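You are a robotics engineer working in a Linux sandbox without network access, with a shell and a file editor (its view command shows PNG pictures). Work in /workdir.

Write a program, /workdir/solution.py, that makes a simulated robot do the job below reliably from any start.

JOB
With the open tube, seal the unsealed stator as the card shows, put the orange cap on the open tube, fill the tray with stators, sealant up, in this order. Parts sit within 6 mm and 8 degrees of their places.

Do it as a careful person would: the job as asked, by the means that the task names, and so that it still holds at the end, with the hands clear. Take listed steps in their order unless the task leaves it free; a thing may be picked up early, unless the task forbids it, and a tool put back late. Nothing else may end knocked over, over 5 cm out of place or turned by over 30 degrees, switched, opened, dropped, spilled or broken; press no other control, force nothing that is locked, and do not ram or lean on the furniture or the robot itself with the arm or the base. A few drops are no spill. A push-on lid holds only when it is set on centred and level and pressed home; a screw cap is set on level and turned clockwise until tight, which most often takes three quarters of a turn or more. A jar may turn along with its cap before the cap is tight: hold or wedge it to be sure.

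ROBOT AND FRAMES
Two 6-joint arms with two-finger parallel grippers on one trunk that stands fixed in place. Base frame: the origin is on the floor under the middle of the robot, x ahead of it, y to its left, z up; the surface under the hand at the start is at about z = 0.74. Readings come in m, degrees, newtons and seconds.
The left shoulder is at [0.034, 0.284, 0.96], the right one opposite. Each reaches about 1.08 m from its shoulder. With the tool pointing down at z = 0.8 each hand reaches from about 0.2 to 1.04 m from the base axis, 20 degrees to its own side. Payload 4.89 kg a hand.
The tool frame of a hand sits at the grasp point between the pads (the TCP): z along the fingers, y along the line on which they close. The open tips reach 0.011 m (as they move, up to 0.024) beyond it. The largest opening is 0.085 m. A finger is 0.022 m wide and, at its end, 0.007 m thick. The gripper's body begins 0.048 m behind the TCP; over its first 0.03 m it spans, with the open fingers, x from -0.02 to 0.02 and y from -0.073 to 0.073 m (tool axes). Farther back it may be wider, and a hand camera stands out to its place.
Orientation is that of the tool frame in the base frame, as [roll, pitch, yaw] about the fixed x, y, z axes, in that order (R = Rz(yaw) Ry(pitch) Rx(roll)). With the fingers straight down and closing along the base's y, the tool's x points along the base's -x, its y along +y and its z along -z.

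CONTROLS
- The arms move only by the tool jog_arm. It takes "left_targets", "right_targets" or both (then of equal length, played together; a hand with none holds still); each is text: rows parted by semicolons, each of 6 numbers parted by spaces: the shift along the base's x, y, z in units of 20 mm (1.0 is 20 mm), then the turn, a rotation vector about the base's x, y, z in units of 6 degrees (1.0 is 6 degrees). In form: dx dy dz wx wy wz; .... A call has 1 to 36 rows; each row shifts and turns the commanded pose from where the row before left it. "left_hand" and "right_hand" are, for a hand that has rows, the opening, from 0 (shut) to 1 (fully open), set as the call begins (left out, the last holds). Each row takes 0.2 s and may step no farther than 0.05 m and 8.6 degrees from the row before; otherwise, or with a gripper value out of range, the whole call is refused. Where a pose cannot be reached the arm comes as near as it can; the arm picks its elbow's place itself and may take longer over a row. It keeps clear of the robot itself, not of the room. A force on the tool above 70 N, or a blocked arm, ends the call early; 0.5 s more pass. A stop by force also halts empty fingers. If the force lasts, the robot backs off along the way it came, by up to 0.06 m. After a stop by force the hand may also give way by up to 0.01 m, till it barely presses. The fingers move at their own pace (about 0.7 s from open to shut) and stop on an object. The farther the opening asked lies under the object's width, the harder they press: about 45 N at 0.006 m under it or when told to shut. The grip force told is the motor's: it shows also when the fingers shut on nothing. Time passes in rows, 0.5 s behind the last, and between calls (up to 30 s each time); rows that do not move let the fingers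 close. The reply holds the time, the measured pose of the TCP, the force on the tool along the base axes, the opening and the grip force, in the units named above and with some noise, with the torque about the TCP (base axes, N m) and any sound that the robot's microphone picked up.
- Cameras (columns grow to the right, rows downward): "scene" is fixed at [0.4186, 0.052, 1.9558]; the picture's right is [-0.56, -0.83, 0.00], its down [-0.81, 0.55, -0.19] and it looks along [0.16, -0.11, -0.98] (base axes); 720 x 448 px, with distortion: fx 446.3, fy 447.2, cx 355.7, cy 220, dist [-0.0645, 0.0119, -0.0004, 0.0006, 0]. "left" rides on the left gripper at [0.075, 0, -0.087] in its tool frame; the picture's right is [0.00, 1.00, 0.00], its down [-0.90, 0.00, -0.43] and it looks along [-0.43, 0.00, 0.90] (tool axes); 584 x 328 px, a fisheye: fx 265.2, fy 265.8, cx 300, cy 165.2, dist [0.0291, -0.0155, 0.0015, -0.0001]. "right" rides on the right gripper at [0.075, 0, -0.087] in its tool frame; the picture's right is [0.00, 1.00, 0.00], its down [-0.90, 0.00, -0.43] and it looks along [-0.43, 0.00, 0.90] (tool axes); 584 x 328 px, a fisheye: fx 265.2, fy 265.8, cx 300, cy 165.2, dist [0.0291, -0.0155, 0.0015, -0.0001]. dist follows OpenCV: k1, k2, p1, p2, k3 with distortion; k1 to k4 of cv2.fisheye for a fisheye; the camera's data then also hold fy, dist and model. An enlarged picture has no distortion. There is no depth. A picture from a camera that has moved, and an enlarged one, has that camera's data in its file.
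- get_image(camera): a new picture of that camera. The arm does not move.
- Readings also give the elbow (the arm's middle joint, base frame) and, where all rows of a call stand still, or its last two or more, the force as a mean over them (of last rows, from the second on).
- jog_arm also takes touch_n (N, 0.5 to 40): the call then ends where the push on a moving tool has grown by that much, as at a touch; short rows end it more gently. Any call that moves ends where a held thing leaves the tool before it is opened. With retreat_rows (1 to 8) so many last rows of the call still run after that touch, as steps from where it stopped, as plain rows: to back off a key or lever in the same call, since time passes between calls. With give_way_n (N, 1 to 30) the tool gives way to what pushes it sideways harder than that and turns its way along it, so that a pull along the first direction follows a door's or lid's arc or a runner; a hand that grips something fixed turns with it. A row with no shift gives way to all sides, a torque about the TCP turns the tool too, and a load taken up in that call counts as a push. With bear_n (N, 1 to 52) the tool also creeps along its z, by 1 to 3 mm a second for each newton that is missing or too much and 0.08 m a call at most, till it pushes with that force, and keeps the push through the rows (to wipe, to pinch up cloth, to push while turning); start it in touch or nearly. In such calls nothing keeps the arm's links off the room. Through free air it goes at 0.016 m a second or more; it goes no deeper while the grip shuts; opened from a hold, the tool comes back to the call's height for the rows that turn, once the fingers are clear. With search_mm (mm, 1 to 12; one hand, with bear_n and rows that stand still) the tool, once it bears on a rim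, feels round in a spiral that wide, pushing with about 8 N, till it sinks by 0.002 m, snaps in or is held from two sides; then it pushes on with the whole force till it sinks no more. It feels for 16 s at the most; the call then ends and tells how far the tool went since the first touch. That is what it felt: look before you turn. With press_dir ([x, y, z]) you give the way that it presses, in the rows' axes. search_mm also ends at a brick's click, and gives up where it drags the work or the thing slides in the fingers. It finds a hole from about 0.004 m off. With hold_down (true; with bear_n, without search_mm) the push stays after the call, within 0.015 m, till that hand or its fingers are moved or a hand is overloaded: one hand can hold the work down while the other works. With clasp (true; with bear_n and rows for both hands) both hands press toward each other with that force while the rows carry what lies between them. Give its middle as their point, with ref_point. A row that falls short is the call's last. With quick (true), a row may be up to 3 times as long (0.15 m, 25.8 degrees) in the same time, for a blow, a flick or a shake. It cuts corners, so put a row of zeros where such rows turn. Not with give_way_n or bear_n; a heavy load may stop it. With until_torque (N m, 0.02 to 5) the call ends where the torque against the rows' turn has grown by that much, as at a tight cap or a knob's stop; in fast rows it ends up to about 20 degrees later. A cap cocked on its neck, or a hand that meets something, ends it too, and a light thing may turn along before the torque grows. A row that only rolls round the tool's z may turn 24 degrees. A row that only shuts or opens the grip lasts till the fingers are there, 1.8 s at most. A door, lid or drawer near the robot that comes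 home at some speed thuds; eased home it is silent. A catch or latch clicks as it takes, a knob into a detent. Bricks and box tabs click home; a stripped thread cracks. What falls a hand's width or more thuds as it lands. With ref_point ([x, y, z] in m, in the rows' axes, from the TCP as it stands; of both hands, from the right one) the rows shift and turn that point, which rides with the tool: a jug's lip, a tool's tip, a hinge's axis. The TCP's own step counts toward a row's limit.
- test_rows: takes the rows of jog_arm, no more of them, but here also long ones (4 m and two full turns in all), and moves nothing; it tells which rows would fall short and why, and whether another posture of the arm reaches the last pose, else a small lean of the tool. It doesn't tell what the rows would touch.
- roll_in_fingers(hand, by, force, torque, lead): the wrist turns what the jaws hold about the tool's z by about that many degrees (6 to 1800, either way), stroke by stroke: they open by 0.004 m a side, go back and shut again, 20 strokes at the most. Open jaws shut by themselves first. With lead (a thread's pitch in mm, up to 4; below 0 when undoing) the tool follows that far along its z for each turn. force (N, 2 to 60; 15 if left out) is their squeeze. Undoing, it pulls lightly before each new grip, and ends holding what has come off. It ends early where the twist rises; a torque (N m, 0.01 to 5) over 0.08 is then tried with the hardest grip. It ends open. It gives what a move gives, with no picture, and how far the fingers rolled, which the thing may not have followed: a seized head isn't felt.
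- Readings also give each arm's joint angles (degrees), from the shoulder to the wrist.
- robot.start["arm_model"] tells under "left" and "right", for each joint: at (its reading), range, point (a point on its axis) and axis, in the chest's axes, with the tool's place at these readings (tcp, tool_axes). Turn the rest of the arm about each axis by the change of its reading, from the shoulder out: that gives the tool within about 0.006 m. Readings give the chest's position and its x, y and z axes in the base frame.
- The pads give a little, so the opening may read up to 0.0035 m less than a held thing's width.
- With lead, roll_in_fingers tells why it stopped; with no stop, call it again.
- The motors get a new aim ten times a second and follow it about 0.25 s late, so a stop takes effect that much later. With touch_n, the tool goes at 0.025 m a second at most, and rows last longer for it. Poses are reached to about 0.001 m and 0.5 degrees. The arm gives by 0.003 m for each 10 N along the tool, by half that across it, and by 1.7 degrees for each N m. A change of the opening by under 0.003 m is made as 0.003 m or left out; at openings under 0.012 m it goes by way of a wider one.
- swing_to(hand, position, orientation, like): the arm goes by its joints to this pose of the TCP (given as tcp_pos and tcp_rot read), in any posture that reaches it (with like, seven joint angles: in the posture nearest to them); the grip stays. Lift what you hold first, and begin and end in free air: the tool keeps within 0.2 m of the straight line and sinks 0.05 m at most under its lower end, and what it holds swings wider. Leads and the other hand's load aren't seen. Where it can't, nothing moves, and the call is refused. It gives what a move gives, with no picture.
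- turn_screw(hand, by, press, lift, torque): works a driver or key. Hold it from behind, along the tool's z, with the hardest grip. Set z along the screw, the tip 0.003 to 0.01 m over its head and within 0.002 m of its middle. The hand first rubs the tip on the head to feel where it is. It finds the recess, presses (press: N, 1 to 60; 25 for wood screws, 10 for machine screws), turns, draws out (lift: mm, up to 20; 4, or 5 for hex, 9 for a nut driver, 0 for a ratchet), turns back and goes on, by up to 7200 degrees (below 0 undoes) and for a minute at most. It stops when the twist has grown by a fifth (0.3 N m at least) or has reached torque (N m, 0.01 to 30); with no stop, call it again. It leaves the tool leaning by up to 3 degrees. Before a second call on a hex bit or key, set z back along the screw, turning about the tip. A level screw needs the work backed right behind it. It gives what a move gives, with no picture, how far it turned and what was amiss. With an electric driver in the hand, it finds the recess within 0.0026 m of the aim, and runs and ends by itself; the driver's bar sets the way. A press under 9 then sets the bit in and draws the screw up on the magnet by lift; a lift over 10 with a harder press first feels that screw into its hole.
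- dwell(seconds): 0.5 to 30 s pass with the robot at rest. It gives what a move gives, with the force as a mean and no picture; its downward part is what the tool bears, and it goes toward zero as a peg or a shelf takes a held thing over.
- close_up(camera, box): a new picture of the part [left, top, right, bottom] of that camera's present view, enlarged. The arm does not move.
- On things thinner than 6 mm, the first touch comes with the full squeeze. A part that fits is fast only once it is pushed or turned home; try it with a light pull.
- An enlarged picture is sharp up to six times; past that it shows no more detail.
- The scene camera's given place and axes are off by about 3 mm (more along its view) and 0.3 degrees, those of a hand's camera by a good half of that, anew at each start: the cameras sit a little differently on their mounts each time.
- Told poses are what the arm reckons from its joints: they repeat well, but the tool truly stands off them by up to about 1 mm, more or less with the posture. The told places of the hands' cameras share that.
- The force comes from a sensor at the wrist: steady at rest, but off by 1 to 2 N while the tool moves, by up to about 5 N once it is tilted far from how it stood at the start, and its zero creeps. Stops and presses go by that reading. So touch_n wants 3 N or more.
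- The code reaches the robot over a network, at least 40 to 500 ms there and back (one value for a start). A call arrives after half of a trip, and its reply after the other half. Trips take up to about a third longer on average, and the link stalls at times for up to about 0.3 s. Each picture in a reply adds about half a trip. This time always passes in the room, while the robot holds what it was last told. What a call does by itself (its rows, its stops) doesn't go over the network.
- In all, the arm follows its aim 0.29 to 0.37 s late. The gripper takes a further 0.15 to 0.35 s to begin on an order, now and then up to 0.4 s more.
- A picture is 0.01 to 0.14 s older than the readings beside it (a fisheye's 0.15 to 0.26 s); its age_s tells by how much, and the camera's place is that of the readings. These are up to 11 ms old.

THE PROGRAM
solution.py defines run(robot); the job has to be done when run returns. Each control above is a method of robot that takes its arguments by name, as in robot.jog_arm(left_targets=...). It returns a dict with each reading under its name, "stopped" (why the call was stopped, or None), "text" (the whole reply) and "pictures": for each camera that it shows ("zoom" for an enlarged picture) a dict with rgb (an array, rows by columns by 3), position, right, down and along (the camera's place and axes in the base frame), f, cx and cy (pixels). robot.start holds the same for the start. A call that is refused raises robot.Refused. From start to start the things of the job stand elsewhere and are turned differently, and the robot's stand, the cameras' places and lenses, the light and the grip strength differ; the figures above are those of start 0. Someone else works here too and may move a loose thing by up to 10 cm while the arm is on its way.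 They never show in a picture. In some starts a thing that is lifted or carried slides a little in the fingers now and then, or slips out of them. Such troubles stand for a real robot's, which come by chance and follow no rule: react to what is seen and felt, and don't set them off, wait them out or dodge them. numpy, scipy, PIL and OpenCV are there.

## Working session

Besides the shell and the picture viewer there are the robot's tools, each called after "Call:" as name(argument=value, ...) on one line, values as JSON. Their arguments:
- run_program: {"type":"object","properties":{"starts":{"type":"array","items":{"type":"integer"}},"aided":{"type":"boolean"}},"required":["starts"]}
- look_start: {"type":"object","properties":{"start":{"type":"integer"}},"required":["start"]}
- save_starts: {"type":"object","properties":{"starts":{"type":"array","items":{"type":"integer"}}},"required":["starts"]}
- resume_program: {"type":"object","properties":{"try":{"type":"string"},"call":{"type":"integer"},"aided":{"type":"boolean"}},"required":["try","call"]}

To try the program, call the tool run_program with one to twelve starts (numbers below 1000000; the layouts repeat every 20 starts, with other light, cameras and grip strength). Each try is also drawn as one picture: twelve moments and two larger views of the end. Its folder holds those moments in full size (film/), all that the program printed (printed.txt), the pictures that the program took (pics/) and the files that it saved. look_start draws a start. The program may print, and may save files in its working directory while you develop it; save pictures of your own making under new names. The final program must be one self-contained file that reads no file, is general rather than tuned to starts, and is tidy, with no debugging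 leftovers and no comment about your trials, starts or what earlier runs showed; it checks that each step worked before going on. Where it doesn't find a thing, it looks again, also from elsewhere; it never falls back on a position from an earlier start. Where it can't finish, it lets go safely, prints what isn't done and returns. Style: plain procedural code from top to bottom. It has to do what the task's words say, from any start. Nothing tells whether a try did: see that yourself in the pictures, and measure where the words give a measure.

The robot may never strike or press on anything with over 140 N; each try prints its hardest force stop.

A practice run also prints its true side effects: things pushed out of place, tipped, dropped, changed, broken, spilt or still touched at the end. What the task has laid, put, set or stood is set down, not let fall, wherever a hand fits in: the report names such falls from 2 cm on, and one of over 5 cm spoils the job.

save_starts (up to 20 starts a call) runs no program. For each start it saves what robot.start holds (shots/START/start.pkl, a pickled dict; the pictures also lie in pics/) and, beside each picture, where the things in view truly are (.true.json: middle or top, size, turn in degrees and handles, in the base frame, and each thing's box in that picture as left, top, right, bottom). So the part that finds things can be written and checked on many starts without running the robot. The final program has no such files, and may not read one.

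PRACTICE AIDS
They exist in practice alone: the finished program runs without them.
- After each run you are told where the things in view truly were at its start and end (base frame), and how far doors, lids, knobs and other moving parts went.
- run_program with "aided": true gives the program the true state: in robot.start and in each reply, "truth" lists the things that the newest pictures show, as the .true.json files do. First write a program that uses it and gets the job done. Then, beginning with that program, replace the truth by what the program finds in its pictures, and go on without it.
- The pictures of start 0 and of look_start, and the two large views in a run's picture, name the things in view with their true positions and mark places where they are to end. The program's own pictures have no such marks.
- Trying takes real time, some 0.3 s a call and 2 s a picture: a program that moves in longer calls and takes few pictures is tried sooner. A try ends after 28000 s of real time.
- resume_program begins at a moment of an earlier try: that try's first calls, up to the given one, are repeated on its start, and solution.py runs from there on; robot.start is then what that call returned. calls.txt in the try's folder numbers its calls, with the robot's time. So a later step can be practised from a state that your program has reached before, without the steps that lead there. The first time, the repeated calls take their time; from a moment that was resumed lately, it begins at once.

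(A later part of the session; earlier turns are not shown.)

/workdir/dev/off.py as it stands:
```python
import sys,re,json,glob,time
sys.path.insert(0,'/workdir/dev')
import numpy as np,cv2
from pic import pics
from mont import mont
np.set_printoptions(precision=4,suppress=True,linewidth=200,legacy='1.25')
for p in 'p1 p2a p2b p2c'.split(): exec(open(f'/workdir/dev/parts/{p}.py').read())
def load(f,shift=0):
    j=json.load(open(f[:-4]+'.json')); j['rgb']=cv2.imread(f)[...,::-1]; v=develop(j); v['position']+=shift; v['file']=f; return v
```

Call:
run_program(starts=[192,193,194,195,196,197,198,199,200,201,202,203])

```text
start 192: the program ran to its end; ended at 1158 s after 580 calls; force stops 0; side effects: none; picture: runs/093_start192/film.png
truly, at the start (base frame, m): open tube middle [0.426, 0.008, 0.75], turned -89.0 degrees; unsealed stator middle [0.433, -0.204, 0.753], turned -146.0 degrees; taped stator middle [0.463, 0.21, 0.753], turned -66.0 degrees; taped stator middle [0.594, 0.183, 0.753], turned -100.0 degrees; taped stator middle [0.827, 0.177, 0.753], turned 31.0 degrees; taped stator middle [0.457, 0.391, 0.753], turned -16.0 degrees; taped stator middle [0.6, 0.323, 0.753], turned -106.0 degrees; taped stator middle [0.885, 0.313, 0.753], turned -88.0 degrees; taped stator middle [0.471, -0.491, 0.753], turned 171.0 degrees; taped stator middle [0.588, -0.482, 0.753], turned 18.0 degrees; taped stator middle [0.727, -0.421, 0.753], turned -7.0 degrees; taped stator middle [0.453, -0.638, 0.753], turned -162.0 degrees; taped stator middle [0.692, -0.609, 0.753], turned 163.0 degrees; batch stator tray middle [0.71, -0.13, 0.758], turned 0.0 degrees; orange cap middle [0.409, -0.299, 0.76], turned -93.0 degrees; sealing card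 middle [1.017, -0.141, 0.873], turned -89.0 degrees
truly, at the end (base frame, m): open tube middle [0.425, 0.012, 0.75], turned -89.0 degrees; taped stator middle [0.589, -0.295, 0.754], turned -136.0 degrees; unsealed stator middle [0.83, -0.076, 0.754], turned -146.0 degrees; taped stator middle [0.711, 0.033, 0.754], turned -156.0 degrees; taped stator middle [0.826, 0.034, 0.754], turned -99.0 degrees; taped stator middle [0.586, -0.188, 0.754], turned 31.0 degrees; taped stator middle [0.706, -0.078, 0.754], turned -16.0 degrees; taped stator middle [0.587, 0.033, 0.754], turned -106.0 degrees; taped stator middle [0.587, -0.078, 0.754], turned -89.0 degrees; taped stator middle [0.83, -0.188, 0.754], turned 170.0 degrees; taped stator middle [0.708, -0.296, 0.754], turned 108.0 degrees; taped stator middle [0.829, -0.296, 0.754], turned -37.0 degrees; taped stator middle [0.711, -0.186, 0.754], turned -162.0 degrees; yellow plug middle [0.435, 0.53, 0.746], turned 90.0 degrees; green plug middle [0.5, 0.54, 0.746], turned 90.0 degrees; white plug middle [0.565, 0.53, 0.746], turned 90.0 degrees

start 193: the program ran to its end; ended at 981 s after 614 calls; force stops 0; side effects: none; picture: runs/093_start193/film.png
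truly, at the start (base frame, m): open tube middle [0.43, 0.095, 0.75], turned -91.0 degrees; unsealed stator middle [0.446, -0.094, 0.753], turned -39.0 degrees; taped stator middle [0.454, 0.278, 0.753], turned -150.0 degrees; taped stator middle [0.637, 0.293, 0.753], turned -74.0 degrees; taped stator middle [0.766, 0.28, 0.753], turned -153.0 degrees; taped stator middle [0.437, 0.476, 0.753], turned 117.0 degrees; taped stator middle [0.59, 0.484, 0.753], turned -113.0 degrees; taped stator middle [0.766, 0.415, 0.753], turned -48.0 degrees; taped stator middle [0.48, -0.34, 0.753], turned 17.0 degrees; taped stator middle [0.608, -0.35, 0.753], turned 11.0 degrees; taped stator middle [0.799, -0.408, 0.753], turned 158.0 degrees; taped stator middle [0.466, -0.514, 0.753], turned -116.0 degrees; taped stator middle [0.625, -0.5, 0.753], turned 54.0 degrees; batch stator tray middle [0.71, -0.03, 0.758], turned 0.0 degrees; orange cap middle [0.4, -0.211, 0.76], turned -95.0 degrees; white plug middle [0.565, 0.63, 0.746], turned 90.0 degrees
truly, at the end (base frame, m): open tube middle [0.43, 0.097, 0.75], turned -91.0 degrees; taped stator middle [0.589, -0.197, 0.754], turned -36.0 degrees; unsealed stator middle [0.589, -0.088, 0.754], turned -38.0 degrees; taped stator middle [0.59, 0.021, 0.754], turned -151.0 degrees; taped stator middle [0.712, 0.129, 0.754], turned -163.0 degrees; taped stator middle [0.834, 0.129, 0.754], turned -153.0 degrees; taped stator middle [0.711, 0.019, 0.754], turned 116.0 degrees; taped stator middle [0.83, 0.02, 0.754], turned -112.0 degrees; taped stator middle [0.592, 0.133, 0.754], turned -50.0 degrees; taped stator middle [0.709, -0.198, 0.754], turned 106.0 degrees; taped stator middle [0.829, -0.2, 0.754], turned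 11.0 degrees; taped stator middle [0.832, -0.09, 0.754], turned 157.0 degrees; taped stator middle [0.711, -0.088, 0.754], turned -117.0 degrees; yellow plug middle [0.435, 0.63, 0.746], turned 90.0 degrees; green plug middle [0.5, 0.64, 0.746], turned 90.0 degrees; white plug middle [0.565, 0.63, 0.746], turned 90.0 degrees

start 194: the program ran to its end; ended at 1148 s after 652 calls; force stops 0; side effects: none; picture: runs/093_start194/film.png
truly, at the start (base frame, m): open tube middle [0.401, 0.059, 0.75], turned -86.0 degrees; unsealed stator middle [0.385, -0.12, 0.753], turned 84.0 degrees; taped stator middle [0.429, 0.274, 0.753], turned 126.0 degrees; taped stator middle [0.59, 0.21, 0.753], turned -89.0 degrees; taped stator middle [0.687, 0.206, 0.753], turned 0.0 degrees; taped stator middle [0.441, 0.467, 0.753], turned 171.0 degrees; taped stator middle [0.558, 0.356, 0.753], turned -59.0 degrees; taped stator middle [0.7, 0.415, 0.753], turned 47.0 degrees; taped stator middle [0.389, -0.415, 0.753], turned -173.0 degrees; taped stator middle [0.587, -0.382, 0.753], turned 31.0 degrees; taped stator middle [0.785, -0.398, 0.753], turned 170.0 degrees; taped stator middle [0.414, -0.554, 0.753], turned -43.0 degrees; taped stator middle [0.657, -0.579, 0.753], turned -75.0 degrees; orange cap middle [0.399, -0.248, 0.76], turned -90.0 degrees; batch stator tray middle [0.66, -0.08, 0.758], turned 0.0 degrees
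truly, at the end (base frame, m): open tube middle [0.4, 0.061, 0.75], turned -86.0 degrees; unsealed stator middle [0.541, -0.248, 0.754], turned 83.0 degrees; taped stator middle [0.66, -0.031, 0.754], turned 126.0 degrees; taped stator middle [0.66, 0.08, 0.754], turned -148.0 degrees; taped stator middle [0.779, 0.08, 0.754], turned 29.0 degrees; taped stator middle [0.78, -0.03, 0.754], turned 168.0 degrees; taped stator middle [0.539, 0.079, 0.754], turned -59.0 degrees; taped stator middle [0.54, -0.031, 0.754], turned 47.0 degrees; taped stator middle [0.662, -0.137, 0.754], turned -172.0 degrees; taped stator middle [0.782, -0.248, 0.754], turned 24.0 degrees; taped stator middle [0.54, -0.139, 0.754], turned 170.0 degrees; taped stator middle [0.781, -0.138, 0.754], turned -43.0 degrees; taped stator middle [0.661, -0.249, 0.754], turned -74.0 degrees; yellow plug middle [0.385, 0.58, 0.746], turned 90.0 degrees; green plug middle [0.45, 0.59, 0.746], turned 90.0 degrees; white plug middle [0.515, 0.58, 0.746], turned 90.0 degrees

start 195: the program ran to its end; ended at 1083 s after 638 calls; force stops 0; side effects: none; picture: runs/093_start195/film.png
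truly, at the start (base frame, m): open tube middle [0.457, 0.067, 0.75], turned -82.0 degrees; unsealed stator middle [0.461, -0.132, 0.753], turned 179.0 degrees; taped stator middle [0.489, 0.246, 0.753], turned -10.0 degrees; taped stator middle [0.6, 0.214, 0.753], turned -88.0 degrees; taped stator middle [0.869, 0.251, 0.753], turned -71.0 degrees; taped stator middle [0.471, 0.416, 0.753], turned -163.0 degrees; taped stator middle [0.636, 0.439, 0.753], turned 149.0 degrees; taped stator middle [0.786, 0.409, 0.753], turned -114.0 degrees; taped stator middle [0.404, -0.43, 0.753], turned -54.0 degrees; taped stator middle [0.66, -0.378, 0.753], turned -173.0 degrees; taped stator middle [0.725, -0.525, 0.753], turned -81.0 degrees; taped stator middle [0.412, -0.545, 0.753], turned -2.0 degrees; taped stator middle [0.607, -0.521, 0.753], turned -135.0 degrees; orange cap middle [0.475, -0.24, 0.76], turned -86.0 degrees; batch stator tray middle [0.71, -0.08, 0.758], turned 0.0 degrees
truly, at the end (base frame, m): open tube middle [0.457, 0.07, 0.75], turned -83.0 degrees; unsealed stator middle [0.59, -0.246, 0.754], turned 179.0 degrees; taped stator middle [0.59, -0.028, 0.754], turned -7.0 degrees; taped stator middle [0.831, 0.08, 0.754], turned -90.0 degrees; taped stator middle [0.831, -0.028, 0.754], turned -72.0 degrees; taped stator middle [0.593, 0.083, 0.754], turned -164.0 degrees; taped stator middle [0.71, -0.028, 0.754], turned 149.0 degrees; taped stator middle [0.711, 0.081, 0.754], turned 156.0 degrees; taped stator middle [0.709, -0.137, 0.754], turned -55.0 degrees; taped stator middle [0.832, -0.248, 0.754], turned -173.0 degrees; taped stator middle [0.709, -0.249, 0.754], turned 9.0 degrees; taped stator middle [0.589, -0.137, 0.754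], turned -2.0 degrees; taped stator middle [0.831, -0.138, 0.754], turned -136.0 degrees; yellow plug middle [0.435, 0.58, 0.746], turned 90.0 degrees; green plug middle [0.5, 0.59, 0.746], turned 90.0 degrees; white plug middle [0.565, 0.58, 0.746], turned 90.0 degrees

start 196: the program ran to its end; ended at 1143 s after 631 calls; force stops 0; side effects: none; picture: runs/093_start196/film.png
truly, at the start (base frame, m): open tube middle [0.431, 0.009, 0.75], turned -88.0 degrees; unsealed stator middle [0.392, -0.171, 0.753], turned 87.0 degrees; taped stator middle [0.404, 0.177, 0.753], turned 107.0 degrees; taped stator middle [0.608, 0.188, 0.753], turned -145.0 degrees; taped stator middle [0.811, 0.195, 0.753], turned 154.0 degrees; taped stator middle [0.408, 0.346, 0.753], turned -159.0 degrees; taped stator middle [0.567, 0.338, 0.753], turned -91.0 degrees; taped stator middle [0.676, 0.37, 0.753], turned 154.0 degrees; taped stator middle [0.453, -0.438, 0.753], turned -174.0 degrees; taped stator middle [0.585, -0.456, 0.753], turned 98.0 degrees; taped stator middle [0.727, -0.485, 0.753], turned 89.0 degrees; taped stator middle [0.396, -0.592, 0.753], turned -42.0 degrees; taped stator middle [0.585, -0.59, 0.753], turned -150.0 degrees; batch stator tray middle [0.66, -0.13, 0.758], turned 0.0 degrees; orange cap middle [0.42, -0.299, 0.76], turned -92.0 degrees; white plug middle [0.515, 0.53, 0.746], turned 90.0 degrees
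truly, at the end (base frame, m): open tube middle [0.424, 0.011, 0.75], turned -88.0 degrees; taped stator middle [0.542, -0.294, 0.754], turned -150.0 degrees; unsealed stator middle [0.661, -0.184, 0.754], turned 87.0 degrees; taped stator middle [0.66, -0.076, 0.754], turned 107.0 degrees; taped stator middle [0.782, 0.036, 0.754], turned -147.0 degrees; taped stator middle [0.543, -0.186, 0.754], turned 154.0 degrees; taped stator middle [0.541, -0.076, 0.754], turned -158.0 degrees; taped stator middle [0.662, 0.035, 0.754], turned 179.0 degrees; taped stator middle [0.543, 0.034, 0.754], turned 155.0 degrees; taped stator middle [0.782, -0.185, 0.754], turned -174.0 degrees; taped stator middle [0.782, -0.297, 0.754], turned 99.0 degrees; taped stator middle [0.661, -0.295, 0.754], turned 179.0 degrees; taped stator middle [0.78, -0.075, 0.754], turned -41.0 degrees; yellow plug middle [0.385, 0.53, 0.746], turned 90.0 degrees; green plug middle [0.45, 0.54, 0.746], turned 90.0 degrees; white plug middle [0.515, 0.53, 0.746], turned 90.0 degrees

start 197: the program ran to its end; ended at 1103 s after 656 calls; force stops 0; side effects: none; picture: runs/093_start197/film.png
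truly, at the start (base frame, m): open tube middle [0.437, 0.172, 0.75], turned -84.0 degrees; unsealed stator middle [0.436, 0.004, 0.753], turned -18.0 degrees; taped stator middle [0.451, 0.345, 0.753], turned 137.0 degrees; taped stator middle [0.658, 0.316, 0.753], turned -82.0 degrees; taped stator middle [0.848, 0.336, 0.753], turned -28.0 degrees; taped stator middle [0.454, 0.496, 0.753], turned -71.0 degrees; taped stator middle [0.614, 0.478, 0.753], turned -30.0 degrees; taped stator middle [0.737, 0.521, 0.753], turned 76.0 degrees; taped stator middle [0.758, -0.31, 0.753], turned 52.0 degrees; taped stator middle [0.606, -0.294, 0.753], turned -56.0 degrees; taped stator middle [0.596, -0.465, 0.753], turned 108.0 degrees; taped stator middle [0.484, -0.476, 0.753], turned -173.0 degrees; taped stator middle [0.455, -0.233, 0.753], turned -102.0 degrees; orange cap middle [0.448, -0.135, 0.76], turned -88.0 degrees; white plug middle [0.565, 0.68, 0.746], turned 90.0 degrees; green plug middle [0.5, 0.69, 0.746], turned 90.0 degrees
truly, at the end (base frame, m): open tube middle [0.436, 0.176, 0.75], turned -84.0 degrees; taped stator middle [0.587, -0.146, 0.754], turned 39.0 degrees; unsealed stator middle [0.708, -0.035, 0.754], turned -19.0 degrees; taped stator middle [0.711, 0.074, 0.754], turned 138.0 degrees; taped stator middle [0.83, 0.185, 0.754], turned -81.0 degrees; taped stator middle [0.591, 0.075, 0.754], turned -28.0 degrees; taped stator middle [0.59, 0.186, 0.754], turned -71.0 degrees; taped stator middle [0.71, 0.185, 0.754], turned -120.0 degrees; taped stator middle [0.828, 0.073, 0.754], turned 76.0 degrees; taped stator middle [0.71, -0.146, 0.754], turned 143.0 degrees; taped stator middle [0.83, -0.145, 0.754], turned -57.0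 degrees; taped stator middle [0.83, -0.036, 0.754], turned -87.0 degrees; taped stator middle [0.589, -0.034, 0.754], turned -103.0 degrees; yellow plug middle [0.435, 0.68, 0.746], turned 90.0 degrees; green plug middle [0.5, 0.69, 0.746], turned 90.0 degrees; white plug middle [0.565, 0.68, 0.746], turned 90.0 degrees

start 198: the program ran to its end; ended at 1112 s after 620 calls; force stops 0; side effects: none; picture: runs/093_start198/film.png
truly, at the start (base frame, m): open tube middle [0.479, -0.048, 0.75], turned -79.0 degrees; unsealed stator middle [0.484, -0.21, 0.753], turned 2.0 degrees; taped stator middle [0.481, 0.118, 0.753], turned 177.0 degrees; taped stator middle [0.588, 0.111, 0.753], turned -95.0 degrees; taped stator middle [0.881, 0.122, 0.753], turned -32.0 degrees; taped stator middle [0.566, 0.339, 0.753], turned 45.0 degrees; taped stator middle [0.706, 0.218, 0.753], turned 154.0 degrees; taped stator middle [0.952, 0.251, 0.753], turned 143.0 degrees; taped stator middle [0.531, -0.509, 0.753], turned -120.0 degrees; taped stator middle [0.653, -0.507, 0.753], turned 8.0 degrees; taped stator middle [0.776, -0.487, 0.753], turned 138.0 degrees; taped stator middle [0.518, -0.658, 0.753], turned -65.0 degrees; taped stator middle [0.718, -0.649, 0.753], turned -155.0 degrees; orange cap middle [0.513, -0.353, 0.76], turned -83.0 degrees; batch stator tray middle [0.76, -0.18, 0.758], turned 0.0 degrees; white plug middle [0.615, 0.48, 0.746], turned 90.0 degrees
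truly, at the end (base frame, m): open tube middle [0.479, -0.044, 0.75], turned -79.0 degrees; taped stator middle [0.639, -0.344, 0.754], turned -157.0 degrees; unsealed stator middle [0.879, -0.128, 0.754], turned 1.0 degrees; taped stator middle [0.879, -0.019, 0.754], turned 177.0 degrees; taped stator middle [0.638, -0.016, 0.754], turned -67.0 degrees; taped stator middle [0.756, -0.126, 0.754], turned -32.0 degrees; taped stator middle [0.637, -0.127, 0.754], turned 45.0 degrees; taped stator middle [0.759, -0.019, 0.754], turned 64.0 degrees; taped stator middle [0.637, -0.236, 0.754], turned 142.0 degrees; taped stator middle [0.879, -0.236, 0.754], turned -121.0 degrees; taped stator middle [0.759, -0.348, 0.754], turned 100.0 degrees; taped stator middle [0.879, -0.346, 0.754], turned 139.0 degrees; taped stator middle [0.758, -0.233, 0.754], turned -60.0 degrees; yellow plug middle [0.485, 0.48, 0.746], turned 90.0 degrees; green plug middle [0.55, 0.49, 0.746], turned 90.0 degrees; white plug middle [0.615, 0.48, 0.746], turned 90.0 degrees

start 199: the program ran to its end; ended at 992 s after 609 calls; force stops 0; side effects: none; picture: runs/093_start199/film.png
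truly, at the start (base frame, m): open tube middle [0.422, 0.09, 0.75], turned -83.0 degrees; unsealed stator middle [0.395, -0.102, 0.753], turned 30.0 degrees; taped stator middle [0.415, 0.3, 0.753], turned -53.0 degrees; taped stator middle [0.53, 0.276, 0.753], turned -88.0 degrees; taped stator middle [0.649, 0.275, 0.753], turned 66.0 degrees; taped stator middle [0.414, 0.46, 0.753], turned -156.0 degrees; taped stator middle [0.555, 0.39, 0.753], turned -35.0 degrees; taped stator middle [0.686, 0.441, 0.753], turned 48.0 degrees; taped stator middle [0.387, -0.32, 0.753], turned 73.0 degrees; taped stator middle [0.564, -0.337, 0.753], turned 22.0 degrees; taped stator middle [0.789, -0.371, 0.753], turned -34.0 degrees; taped stator middle [0.43, -0.488, 0.753], turned -63.0 degrees; taped stator middle [0.606, -0.493, 0.753], turned 33.0 degrees; orange cap middle [0.438, -0.218, 0.76], turned -87.0 degrees; batch stator tray middle [0.66, -0.03, 0.758], turned 0.0 degrees
truly, at the end (base frame, m): open tube middle [0.419, 0.091, 0.75], turned -83.0 degrees; unsealed stator middle [0.539, -0.196, 0.754], turned 31.0 degrees; taped stator middle [0.539, 0.024, 0.754], turned -53.0 degrees; taped stator middle [0.659, 0.134, 0.754], turned -178.0 degrees; taped stator middle [0.781, 0.131, 0.754], turned 70.0 degrees; taped stator middle [0.661, 0.023, 0.754], turned -157.0 degrees; taped stator middle [0.539, 0.133, 0.754], turned -35.0 degrees; taped stator middle [0.779, 0.022, 0.754], turned 49.0 degrees; taped stator middle [0.661, -0.084, 0.754], turned 72.0 degrees; taped stator middle [0.781, -0.195, 0.754], turned 22.0 degrees; taped stator middle [0.54, -0.082, 0.754], turned -34.0 degrees; taped stator middle [0.78, -0.085, 0.754], turned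 -63.0 degrees; taped stator middle [0.661, -0.197, 0.754], turned 33.0 degrees; yellow plug middle [0.385, 0.63, 0.746], turned 90.0 degrees; green plug middle [0.45, 0.64, 0.746], turned 90.0 degrees; white plug middle [0.515, 0.63, 0.746], turned 90.0 degrees

start 200: the program ran to its end; ended at 1109 s after 661 calls; force stops 0; side effects: none; picture: runs/093_start200/film.png
truly, at the start (base frame, m): open tube middle [0.429, -0.012, 0.75], turned -92.0 degrees; unsealed stator middle [0.441, -0.189, 0.753], turned -22.0 degrees; taped stator middle [0.517, 0.164, 0.753], turned 3.0 degrees; taped stator middle [0.658, 0.178, 0.753], turned -105.0 degrees; taped stator middle [0.843, 0.174, 0.753], turned 89.0 degrees; taped stator middle [0.452, 0.286, 0.753], turned -117.0 degrees; taped stator middle [0.585, 0.366, 0.753], turned -1.0 degrees; taped stator middle [0.854, 0.331, 0.753], turned 65.0 degrees; taped stator middle [0.455, -0.439, 0.753], turned -119.0 degrees; taped stator middle [0.648, -0.455, 0.753], turned 0.0 degrees; taped stator middle [0.778, -0.485, 0.753], turned -63.0 degrees; taped stator middle [0.442, -0.596, 0.753], turned -85.0 degrees; taped stator middle [0.601, -0.616, 0.753], turned 15.0 degrees; orange cap middle [0.396, -0.318, 0.76], turned -96.0 degrees; batch stator tray middle [0.71, -0.13, 0.758], turned 0.0 degrees
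truly, at the end (base frame, m): open tube middle [0.428, -0.009, 0.75], turned -92.0 degrees; taped stator middle [0.59, -0.296, 0.754], turned -85.0 degrees; unsealed stator middle [0.711, -0.184, 0.754], turned -22.0 degrees; taped stator middle [0.711, 0.035, 0.754], turned -88.0 degrees; taped stator middle [0.827, 0.036, 0.754], turned -101.0 degrees; taped stator middle [0.589, -0.188, 0.754], turned 89.0 degrees; taped stator middle [0.588, 0.033, 0.754], turned -87.0 degrees; taped stator middle [0.709, -0.076, 0.754], turned -2.0 degrees; taped stator middle [0.591, -0.076, 0.754], turned 65.0 degrees; taped stator middle [0.831, -0.076, 0.754], turned -120.0 degrees; taped stator middle [0.828, -0.295, 0.754], turned 0.0 degrees; taped stator middle [0.71, -0.297, 0.754], turned 27.0 degrees; taped stator middle [0.828, -0.186, 0.754], turned 14.0 degrees; yellow plug middle [0.435, 0.53, 0.746], turned 90.0 degrees; green plug middle [0.5, 0.54, 0.746], turned 90.0 degrees; white plug middle [0.565, 0.53, 0.746], turned 90.0 degrees

start 201: the program ran to its end; ended at 1013 s after 605 calls; force stops 0; side effects: none; picture: runs/093_start201/film.png
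truly, at the start (base frame, m): open tube middle [0.486, -0.065, 0.75], turned -94.0 degrees; unsealed stator middle [0.505, -0.228, 0.753], turned 15.0 degrees; taped stator middle [0.537, 0.23, 0.753], turned 122.0 degrees; taped stator middle [0.676, 0.222, 0.753], turned -34.0 degrees; taped stator middle [0.852, 0.21, 0.753], turned -102.0 degrees; taped stator middle [0.517, 0.378, 0.753], turned 165.0 degrees; taped stator middle [0.692, 0.348, 0.753], turned -158.0 degrees; taped stator middle [0.889, 0.347, 0.753], turned -132.0 degrees; taped stator middle [0.501, -0.477, 0.753], turned 72.0 degrees; taped stator middle [0.645, -0.477, 0.753], turned 12.0 degrees; taped stator middle [0.94, -0.445, 0.753], turned 48.0 degrees; taped stator middle [0.547, -0.606, 0.753], turned 45.0 degrees; taped stator middle [0.76, -0.589, 0.753], turned 72.0 degrees; orange cap middle [0.442, -0.369, 0.76], turned -98.0 degrees; batch stator tray middle [0.76, -0.13, 0.758], turned 0.0 degrees
truly, at the end (base frame, m): open tube middle [0.487, -0.061, 0.75], turned -93.0 degrees; unsealed stator middle [0.64, -0.299, 0.754], turned 15.0 degrees; taped stator middle [0.76, 0.029, 0.754], turned 32.0 degrees; taped stator middle [0.88, 0.031, 0.754], turned -36.0 degrees; taped stator middle [0.639, -0.19, 0.754], turned -102.0 degrees; taped stator middle [0.762, -0.08, 0.754], turned 167.0 degrees; taped stator middle [0.643, 0.03, 0.754], turned -157.0 degrees; taped stator middle [0.643, -0.079, 0.754], turned -132.0 degrees; taped stator middle [0.763, -0.188, 0.754], turned 72.0 degrees; taped stator middle [0.882, -0.297, 0.754], turned 13.0 degrees; taped stator middle [0.882, -0.078, 0.754], turned 48.0 degrees; taped stator middle [0.881, -0.187, 0.754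], turned 46.0 degrees; taped stator middle [0.763, -0.297, 0.754], turned -168.0 degrees; yellow plug middle [0.485, 0.53, 0.746], turned 90.0 degrees; green plug middle [0.55, 0.54, 0.746], turned 90.0 degrees; white plug middle [0.615, 0.53, 0.746], turned 90.0 degrees

start 202: the program ran to its end; ended at 1287 s after 678 calls; force stops 0; side effects: none; picture: runs/093_start202/film.png
truly, at the start (base frame, m): open tube middle [0.455, 0.099, 0.75], turned -82.0 degrees; unsealed stator middle [0.449, -0.102, 0.753], turned 65.0 degrees; taped stator middle [0.491, 0.265, 0.753], turned 5.0 degrees; taped stator middle [0.603, 0.311, 0.753], turned -101.0 degrees; taped stator middle [0.744, 0.267, 0.753], turned -111.0 degrees; taped stator middle [0.456, 0.432, 0.753], turned 130.0 degrees; taped stator middle [0.672, 0.47, 0.753], turned -30.0 degrees; taped stator middle [0.93, 0.38, 0.753], turned 22.0 degrees; taped stator middle [0.449, -0.309, 0.753], turned -85.0 degrees; taped stator middle [0.607, -0.37, 0.753], turned 26.0 degrees; taped stator middle [0.816, -0.365, 0.753], turned -165.0 degrees; taped stator middle [0.486, -0.439, 0.753], turned 22.0 degrees; taped stator middle [0.624, -0.548, 0.753], turned -73.0 degrees; orange cap middle [0.476, -0.208, 0.76], turned -86.0 degrees; batch stator tray middle [0.71, -0.03, 0.758], turned 0.0 degrees; white plug middle [0.565, 0.63, 0.746], turned 90.0 degrees
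truly, at the end (base frame, m): open tube middle [0.455, 0.102, 0.75], turned -82.0 degrees; taped stator middle [0.589, -0.196, 0.754], turned -109.0 degrees; unsealed stator middle [0.712, -0.087, 0.754], turned 65.0 degrees; taped stator middle [0.71, 0.133, 0.754], turned -85.0 degrees; taped stator middle [0.829, 0.134, 0.754], turned -100.0 degrees; taped stator middle [0.591, 0.134, 0.754], turned -115.0 degrees; taped stator middle [0.711, 0.023, 0.754], turned 130.0 degrees; taped stator middle [0.83, 0.023, 0.754], turned -31.0 degrees; taped stator middle [0.591, 0.024, 0.754], turned 23.0 degrees; taped stator middle [0.59, -0.087, 0.754], turned -86.0 degrees; taped stator middle [0.83, -0.196, 0.754], turned 25.0 degrees; taped stator middle [0.709, -0.197, 0.754], turned -77.0 degrees; taped stator middle [0.83, -0.087, 0.754], turned 22.0 degrees; yellow plug middle [0.435, 0.63, 0.746], turned 90.0 degrees; green plug middle [0.5, 0.64, 0.746], turned 90.0 degrees; white plug middle [0.565, 0.63, 0.746], turned 90.0 degrees

start 203: the program ran to its end; ended at 1012 s after 615 calls; force stops 0; side effects: none; picture: runs/093_start203/film.png
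truly, at the start (base frame, m): open tube middle [0.496, 0.051, 0.75], turned -80.0 degrees; unsealed stator middle [0.487, -0.155, 0.753], turned -94.0 degrees; taped stator middle [0.517, 0.279, 0.753], turned 64.0 degrees; taped stator middle [0.644, 0.216, 0.753], turned -84.0 degrees; taped stator middle [0.906, 0.233, 0.753], turned 61.0 degrees; taped stator middle [0.615, 0.486, 0.753], turned -20.0 degrees; taped stator middle [0.662, 0.336, 0.753], turned -40.0 degrees; taped stator middle [0.855, 0.406, 0.753], turned 88.0 degrees; taped stator middle [0.625, -0.418, 0.753], turned 130.0 degrees; taped stator middle [0.811, -0.385, 0.753], turned 104.0 degrees; taped stator middle [0.838, -0.536, 0.753], turned -93.0 degrees; taped stator middle [0.495, -0.599, 0.753], turned -95.0 degrees; taped stator middle [0.668, -0.544, 0.753], turned -112.0 degrees; orange cap middle [0.525, -0.256, 0.76], turned -84.0 degrees
truly, at the end (base frame, m): open tube middle [0.496, 0.053, 0.75], turned -80.0 degrees; taped stator middle [0.639, -0.245, 0.754], turned -68.0 degrees; unsealed stator middle [0.641, -0.136, 0.754], turned -95.0 degrees; taped stator middle [0.64, 0.083, 0.754], turned 63.0 degrees; taped stator middle [0.88, 0.084, 0.754], turned -83.0 degrees; taped stator middle [0.879, -0.027, 0.754], turned 60.0 degrees; taped stator middle [0.759, -0.026, 0.754], turned -19.0 degrees; taped stator middle [0.76, 0.086, 0.754], turned -133.0 degrees; taped stator middle [0.638, -0.026, 0.754], turned 87.0 degrees; taped stator middle [0.761, -0.246, 0.754], turned -140.0 degrees; taped stator middle [0.878, -0.248, 0.754], turned 104.0 degrees; taped stator middle [0.881, -0.135, 0.754], turned -47.0 degrees; taped stator middle [0.761, -0.137,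 0.754], turned -66.0 degrees; yellow plug middle [0.485, 0.58, 0.746], turned 90.0 degrees; green plug middle [0.55, 0.59, 0.746], turned 90.0 degrees; white plug middle [0.615, 0.58, 0.746], turned 90.0 degrees
```

```bash
cd /workdir && for d in runs/093_start*; do echo "$d: $(wc -c < $d/printed.txt) bytes printed"; cat $d/printed.txt; done; cat dev/ends.py; python3 dev/ends.py 093; ls runs/093_start192 runs/093_start192/film
```

```text
runs/093_start192: 0 bytes printed
runs/093_start193: 0 bytes printed
runs/093_start194: 0 bytes printed
runs/093_start195: 0 bytes printed
runs/093_start196: 0 bytes printed
runs/093_start197: 0 bytes printed
runs/093_start198: 0 bytes printed
runs/093_start199: 0 bytes printed
runs/093_start200: 0 bytes printed
runs/093_start201: 0 bytes printed
runs/093_start202: 0 bytes printed
runs/093_start203: 0 bytes printed
exec(open('/workdir/dev/off.py').read())
import os
T=[];B=[]
for d in sorted(glob.glob(f'/workdir/runs/{sys.argv[1]}_start*')):
    s=int(d.split('start')[1])
    t=json.load(open(sorted(glob.glob(f'/workdir/shots/{s%20}/pics/*scene*.true.json')+glob.glob(f'/workdir/shots/{s%20}/*scene*.true.json'))[0]))['things']
    tr=np.array([x for x in t if 'tray' in x['name']][0]['centre'])
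    tube=np.array([x for x in t if 'tube' in x['name']][0]['centre'])
    # last wide view that holds the tube, as a plan
    for f in sorted(glob.glob(d+'/pics/*_left.png')+glob.glob(d+'/pics/*_right.png'))[::-1]:
        v=load(f)
        if abs(v['position'][2]-1.17)>0.02: continue
        g=np.stack(np.meshgrid(tube[0]+np.linspace(-0.04,0.04,100),tube[1]+np.linspace(-0.12,0.12,300),0.755,indexing='ij'),-1)[:,:,0]
        px=project(v,g).astype(np.float32)
        if px[...,1].min()>0 and px[...,1].max()<200:
            tile=cv2.remap(v['rgb'][...,::-1].copy(),px,None,cv2.INTER_CUBIC); break
    else: tile=np.zeros((100,300,3),np.uint8)
    cv2.putText(tile,str(s),(2,12),0,0.45,(0,0,255),1)
    Z=sorted(glob.glob(d+'/pics/*_zoom.png')); best=None
    for f in Z[::-1]:
        J=json.load(open(f[:-4]+'.json')); p=np.array(J['position'])
        v=load(f); h,w=v['light'].shape
        ray=v['axes']@np.array([(w/2-v['cx'])/v['f'],(h/2-v['cy'])/v['f'],1]); q=p+ray*(0.76-p[2])/ray[2]
        if p[2]<1.0 and abs(q[1]-tr[1]+0.06)<0.14 and -0.36<q[0]-tr[0]<-0.2 and ray[2]<-0.8: best=v; break
    b=cv2.resize(best['rgb'][int(.15*h):int(.85*h),int(.15*w):int(.85*w),::-1],(300,300)) if best else np.zeros((300,300,3),np.uint8)
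    T.append(np.vstack([tile,cv2.convertScaleAbs(b,alpha=1.5)]))
while len(T)%6: T.append(T[0]*0)
cv2.imwrite('/tmp/m.png',np.vstack([np.hstack(T[i:i+6]) for i in range(0,len(T),6)]))
runs/093_start192:
calls.txt
film
film.png
pics
printed.txt
solution.py

runs/093_start192/film:
00_0s.png
01_35s.png
02_71s.png
03_138s.png
04_193s.png
05_271s.png
06_373s.png
07_518s.png
08_683s.png
09_846s.png
10_994s.png
11_1158s.png
```

View /workdir/runs/093_start202/film.png

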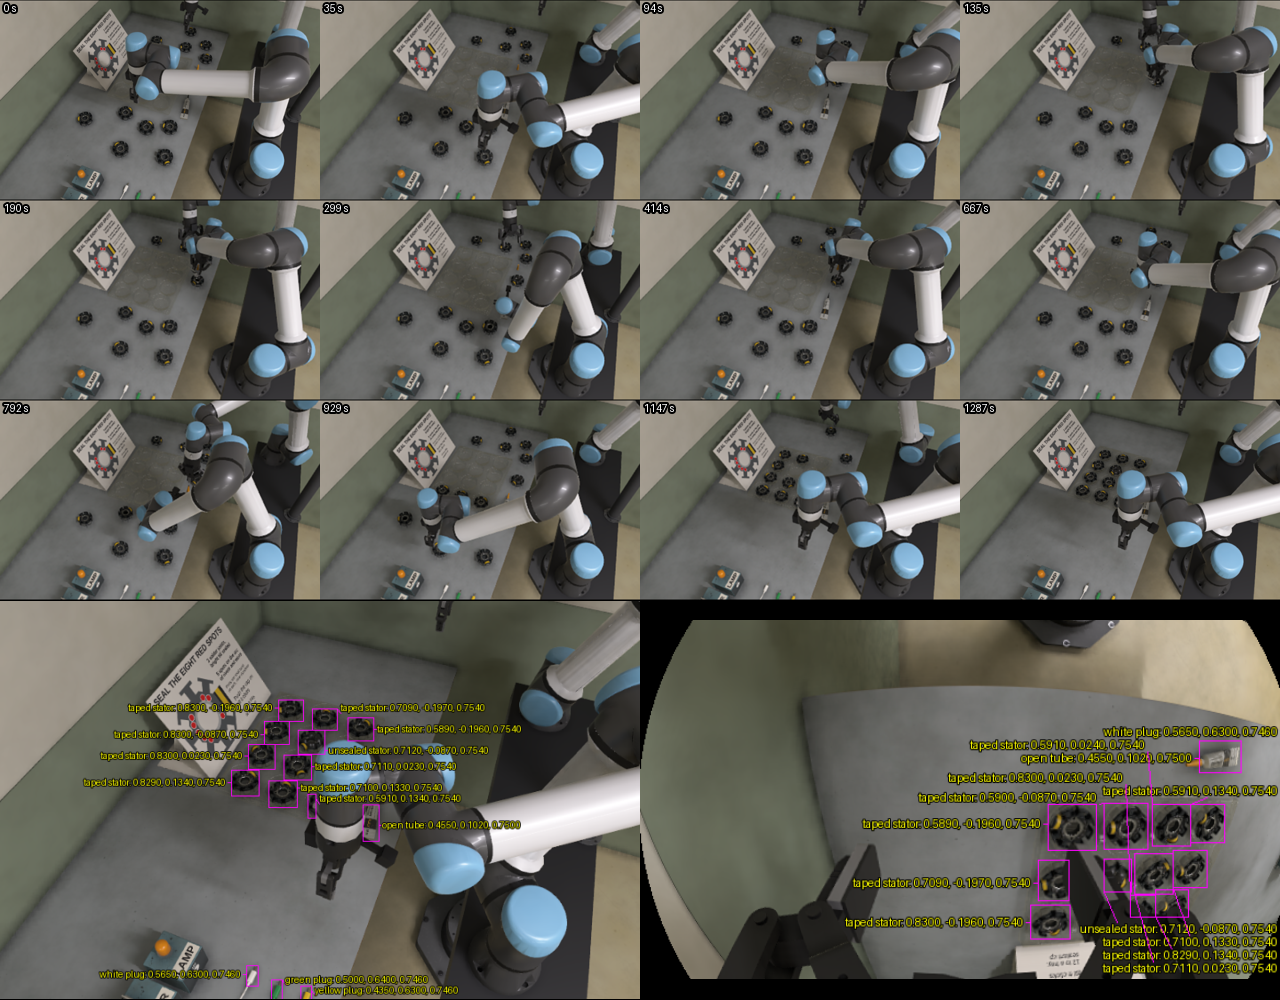

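View /tmp/m.png

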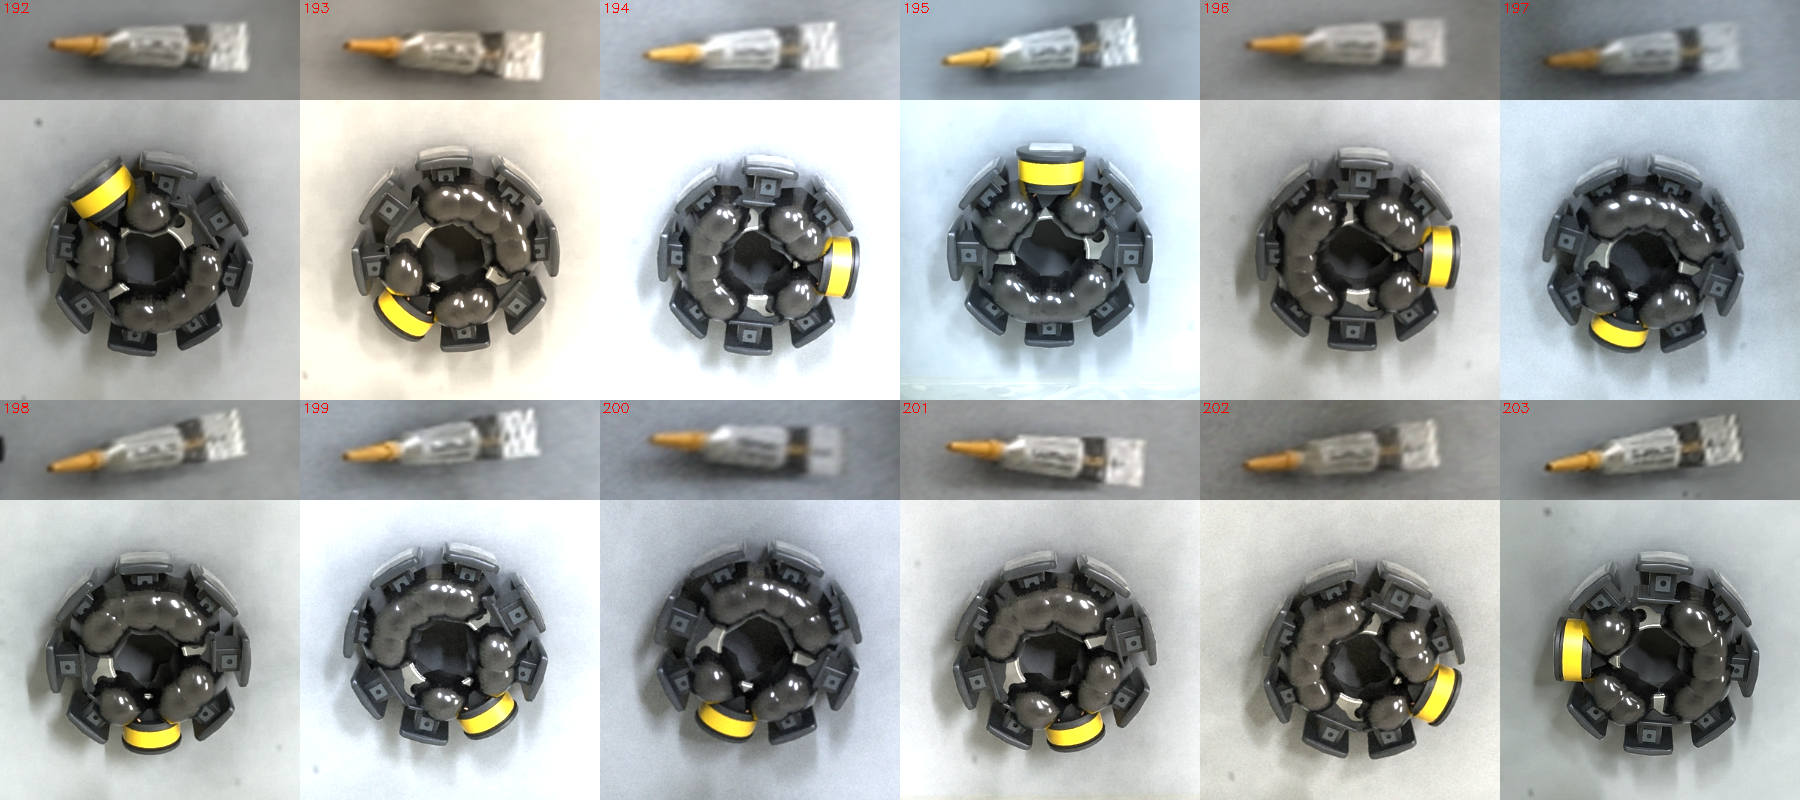

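```bash
cd /workdir && head -12 runs/093_start202/calls.txt | cut -c1-220; echo ...; cat runs/088_start*/calls.txt runs/093_start*/calls.txt | grep -i -o "stopped[^;]*\|slip[^;]*\|left the[^;]*\|thud[^;]*" | cut -c1-80 | sed 's/[0-9.]\+/N/g' | sort | uniq -c | sort -rn | head -20; grep -n "^def \|slip" solution.py | head -120
```

```text
1 2.8 s jog_arm
2 5.5 s jog_arm
3 5.8 s get_image
4 8.0 s jog_arm
5 8.2 s get_image
6 11.1 s jog_arm
7 11.4 s get_image
8 14.5 s jog_arm
9 14.7 s close_up
10 19.3 s jog_arm
11 19.6 s close_up
12 24.5 s jog_arm
...
32:def heading(angle):
36:def bearing(vector):
40:def wrap(angle, around=0.0):
44:def apart(one, other):
49:def at_height(place, height):
53:def attitude(yaw, tilt):
60:def reading(hand, name):
64:def tool(hand):
69:def stance(hand):
77:def holds(hand):
81:def jog(hand, rows, opening=None, **guards):
89:def row(shift, turn=(0.0, 0.0, 0.0)):
93:def wall_margin(hand, place, yaw, tilt):
102:def move(hand, place, yaw=None, tilt=None, opening=None, step=0.035, **guards):
121:def lower(hand, place, force=4):
126:def rise(hand, height):
131:def grip(hand, opening):
137:def pause(seconds):
141:def set_down(hand, spot):
148:def park(hand):
155:def project(view, points):
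167:def develop(picture):
175:def photo(hand, place=None, radius=None):
191:def look_down(hand, spot, tilt=-25):
203:def outlooks(hand, spot):
209:def sample(view, channel, points, blur=0.0):
219:def polar(radius, angle, height):
225:def unit(vectors):
229:def frame(poses, eye=None):
242:def placed(poses, points, eye=None):
246:def likeness(views, model, poses, scale):
262:def scatter(centre, reach, count):
267:def fit(views, model, seeds, spread, scale, finest, count=300):
283:def plan(centre, reach, cells):
289:def patches(view, centre, reach, level, channel="yellow"):
300:def disc_model(gap):
306:def blot_model(gap):
312:def on_poles(along, across, height):
319:def stator_model(gap):
331:def tray_model(gap):
339:def flanks(radii, heights, offset):
343:def nozzle_model(gap):
351:def cap_model(gap):
359:def capped_model(gap):
365:def stripes(runs):
369:def body_edges(runs, offset):
373:def tube_model(gap):
388:def fit_stator(view, guess, reach, lift=0.0, slope=0.0):
396:def flat_fit(view, pose):
402:def free_fit(view, pose):
407:def sight_stator(view, guess, reach):
418:def hub(pose):
422:def lean(pose):
426:def bare_joints(view, pose):
435:def change(before, after, joint):
442:def fit_tray(view, guess):
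447:def spot_stators(view):
463:def lying(tip, yaw, lift=0.0):
468:def spot_tubes(view, guess):
478:def fit_tube(views, guess):
485:def spot_caps(view, guess, reach):
493:def spot_wall(view):
504:def sight_bead(view, pose):
519:def neck_run(view, pose):
528:def get_bearings(robot):
548:def see_tray(hand):
562:def on_tray(place, margin):
566:def strain(hand, place, yaw, tilt):
575:def pocket_stance(hand, pocket, tilt):
585:def plan_grasp(hand, pose, others=(), pocket=None):
602:def inspect(hand, place, others=(), pocket=None):
617:def find_stator(guess, wanted):
632:def calibrate(hand, pose):
652:def find_unsealed():
668:def tail_yaw(pose):
672:def waist(pose):
676:def nozzle():
682:def note_nozzle(pose):
687:def point_nozzle(tip, yaw, elevation, **how):
693:def watch(place):
698:def glance(guess):
706:def see_nozzle(shift=0.0):
719:def see_bead(shift):
734:def square_grasp(pose, along, side):
740:def easy_side(pose):
744:def find_tube():
762:def fetch_tube(pose):
781:def locate_tube(hemmed):
796:def straddle_tube(tilt):
819:def close_on_tube(wanted):
835:def lift_tube():
844:def lay_tube():
856:def draw_bead(wanted):
871:def touch_joint(aim):
883:def dab(stator, witnessed, aim):
905:def seal_joints(stator, bare):
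927:def seal_stator():
943:def find_cap():
963:def take_cap(slant):
989:def fetch_cap():
1001:def fit_cap(views, mouth):
1006:def cap_depth():
1016:def stand_tube():
1029:def carry_cap(route, offset, tilt):
1034:def slip_cap_on():
1061:def press_cap():
1076:def put_tube_back():
1085:def cap_tube():
1094:            slip_cap_on()
1110:def pocket_of(pose):
1116:def check_pocket(hand, pocket):
1125:def next_pocket(hand, places):
1134:def surveys(hand):
1142:def on_free_bench(place):
1148:def next_stator(hand, duds):
1163:def take_stator(hand, pose, yaw, tilt):
1176:def seat_stator(hand, pose, pocket, tilt):
1204:def fill_with(hand):
1229:def fill_tray():
1245:def let_go():
```

```bash
cd /workdir && sed -n 835,942p solution.py; sed -n 1085,1108p solution.py; sed -n 1204,1264p solution.py; md5sum solution.py; for d in runs/088_start* runs/093_start*; do cmp -s $d/solution.py solution.py || echo "differs $d"; done
```

```text
def lift_tube():
    """Lift the straddled tube in a grip too light to make it flow; tell whether it is held."""
    for attempt in range(10):
        if 5 < close_on_tube(7.5) < 10 + 0.1 * attempt:
            return rise("left", tool("left")[0][2] + 0.03) and holds("left")
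        grip("left", 0.036)
    return False


def lay_tube():
    """Lay the tube where it was at first, and open the fingers; tell whether it stayed in them till then."""
    tip, yaw = world.tube_home[:3], tail_yaw(world.tube_home)
    if holds("left") and point_nozzle(tip + 0.03 * UP, yaw, 6):
        point_nozzle(tip, yaw, 6, step=0.004, touch_n=3)
    world.tube, kept = lying(nozzle(), tail_yaw(nozzle())), holds("left")
    grip("left", 0.042)
    return kept


# Sealing

def draw_bead(wanted):
    """Squeeze the lying tube in small pulses until a bead of the wanted volume hangs at its tip."""
    volume = straddle_tube(-40)
    for _ in range(20):
        if volume > wanted:
            return
        force = close_on_tube(world.firmness + min(wanted + 6 - volume, 24) / FLOW)
        grip("left", 0.036)
        before, volume = volume, straddle_tube(-40)
        firmness = force - (volume - before) / FLOW
        if force < 25 and (volume - before > 4 or firmness > world.firmness):
            world.firmness = np.clip((world.firmness + firmness) / 2, 7, 15)
    raise RuntimeError("no sealant comes out")


def touch_joint(aim):
    """Bring the nozzle right over its aim, lower it straight down, let the bead run off, and draw back."""
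    for _ in range(5):
        miss = aim + 0.007 * UP - nozzle()[:3]
        if np.linalg.norm(miss * [1, 1, 0.3]) > 0.0004:
            jog("left", [row(miss * [0.7, 0.7, 1])])
    for height in (0.002, 0.0007, 0.0):
        jog("left", [row(min(aim[2] + height - nozzle()[2], 0) * UP / 3)] * 3)
    pause(2)
    point_nozzle(aim + 0.016 * UP, *DABBING)


def dab(stator, witnessed, aim):
    """Set the held tube's bead on a joint; give the volume that went there, or None if the stator has moved."""
    station = at_height(stator[:3] + 0.055 * heading(90), TABLE + 0.042)
    volume, neck = see_bead((stator - witnessed)[:3]) if point_nozzle(station, *DABBING) else (0, None)
    if volume < BEAD / 3 or not point_nozzle(aim + 0.016 * UP, *DABBING):
        return 0
    found, score = flat_fit(photo("right", hub(stator), 0.045), witnessed)
    moved = score < 0.3 or apart(found, witnessed) > 0.001 or abs(wrap(found[3] - witnessed[3])) > 3
    before = photo("left", aim + 0.025 * UP, 0.045)
    if moved or abs(neck_run(before, nozzle()) - neck) > 0.9:
        point_nozzle(station, *DABBING)
        return None if moved else 0
    touch_joint(aim)
    after = photo("left", aim + 0.025 * UP, 0.045)
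    steady = holds("left") and abs(neck_run(after, nozzle()) - neck) < 2
    shows = change(before, after, aim - 0.0015 * UP) > 0.45
    left_over = glance(nozzle())[1] if point_nozzle(station, *DABBING) else None
    if left_over is None:
        return volume if shows else 0
    return max(volume - left_over, 0) if shows or steady else 0


def seal_joints(stator, bare):
    """Put a bead on each joint in the list and strike it off; stop early if the stator has moved."""
    watched = hub(stator)
    watch(watched)
    move("left", hub(stator) + 0.039 * heading(DABBING[0]) + 0.098 * UP, DABBING[0], 22)
    sightings = [flat_fit(photo(hand, hub(stator), 0.045), stator) for hand in BASES]
    (stator, _), (witnessed, _) = sightings
    misses, owed = 0, BEAD
    while bare and misses < 4 and min(score for _, score in sightings) > 0.3:
        draw_bead(max(owed, BEAD / 2))
        watch(watched)
        aim = placed(stator, polar(*bare[0]))[0] - LANDING - 0.0003 * misses * UP
        given = dab(stator, witnessed, aim) if lift_tube() else 0
        lay_tube()
        if given is None:
            return
        misses, owed = misses + 1, owed - given
        if owed < BEAD / 3:
            misses, owed = 0, BEAD
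            bare.pop(0)


def seal_stator():
    world.stator = find_unsealed()
    world.tube, world.tube_home = lying(world.stator[:3] + [0, 0.1, 0], 90), None
    world.girth, world.give, world.firmness = 0.0293, 0.00017, 10.3
    bare = list(JOINTS)
    for _ in range(8):
        seal_joints(world.stator, bare)
        park("left")
        if not bare:
            return
        world.stator = find_stator(world.stator, lambda view, found: True)
    raise RuntimeError(f"{len(bare)} joints are still bare")


# Capping

def cap_tube():
    world.cap, standing = world.stator[:3] - [0, 0.13, 0], False
    world.girth += 0.0003  # the pads now meet the tapering tube nearer to its wide tail
    for _ in range(10):
        if not (standing and holds("left")):
            put_tube_back()
            standing = stand_tube()
            continue
        if cap_depth() is None:
            slip_cap_on()
        if cap_depth() is None:
            fetch_cap()
            standing = False
        elif press_cap():
            world.capped = True
            if not put_tube_back():
                grip("left", 0.042)
                locate_tube(False)
            park("left")
            return
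    raise RuntimeError("the cap did not click home")


# Filling the tray
def fill_with(hand):
    """Seat every stator that this hand can find."""
    duds, vacant = [], world.cap
    for _ in range(20):
        place, others = next_stator(hand, duds) if len(world.seated) < len(POCKETS) else (None, [])
        if place is None:
            break
        pocket = next_pocket(hand, [place, *others])
        pose, _ = inspect(hand, place, others, pocket)
        if pose is None:
            duds.append(place)
        elif pocket_of(pose) is not None:
            duds.append(place)
            world.seated.add(pocket_of(pose))
        else:
            yaw, tilt, level = plan_grasp(hand, pose, others, pocket)
            if take_stator(hand, pose, yaw, tilt):
                vacant = vacant if on_tray(pose[:3], 0.05) else pose
                seat_stator(hand, (0.009 * UP, frame(pose)[:, 0] @ attitude(yaw, tilt)), pocket, level)
            if pocket not in world.seated:
                world.seated -= set(np.flatnonzero(apart(placed(world.tray, POCKETS), tool(hand)[0]) < 0.1))
                set_down(hand, vacant)
    park(hand)


def fill_tray():
    for _ in range(3):
        for hand in BASES:
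            fill_with(hand)
        for hand, side in zip(BASES, (1, -1)):
            see_tray(hand)
            for pocket in np.flatnonzero(side * POCKETS[:, 1] > 0):
                check_pocket(hand, pocket)
            park(hand)
        if len(world.seated) == len(POCKETS):
            return
    raise RuntimeError(f"only {len(world.seated)} stators are seated")


# The job

def let_go():
    """Set down whatever a hand still holds, and take both hands away."""
    for hand in ("right", "left"):
        if hand == "left" and holds(hand) and 0.02 < reading(hand, "width") < 0.04:
            put_tube_back()
        elif holds(hand):
            set_down(hand, tool(hand)[0])
        park(hand)


def run(robot):
    steps = [("sealing the stator", seal_stator), ("capping the tube", cap_tube), ("filling the tray", fill_tray)]
    try:
        get_bearings(robot)
        while steps:
            steps[0][1]()
            steps.pop(0)
    except (RuntimeError, robot.Refused) as trouble:
        print(f"Not done: {', '.join(name for name, _ in steps)} ({trouble}).")
        let_go()
89d539550ad918297ce59fdabf411dde  solution.py
```

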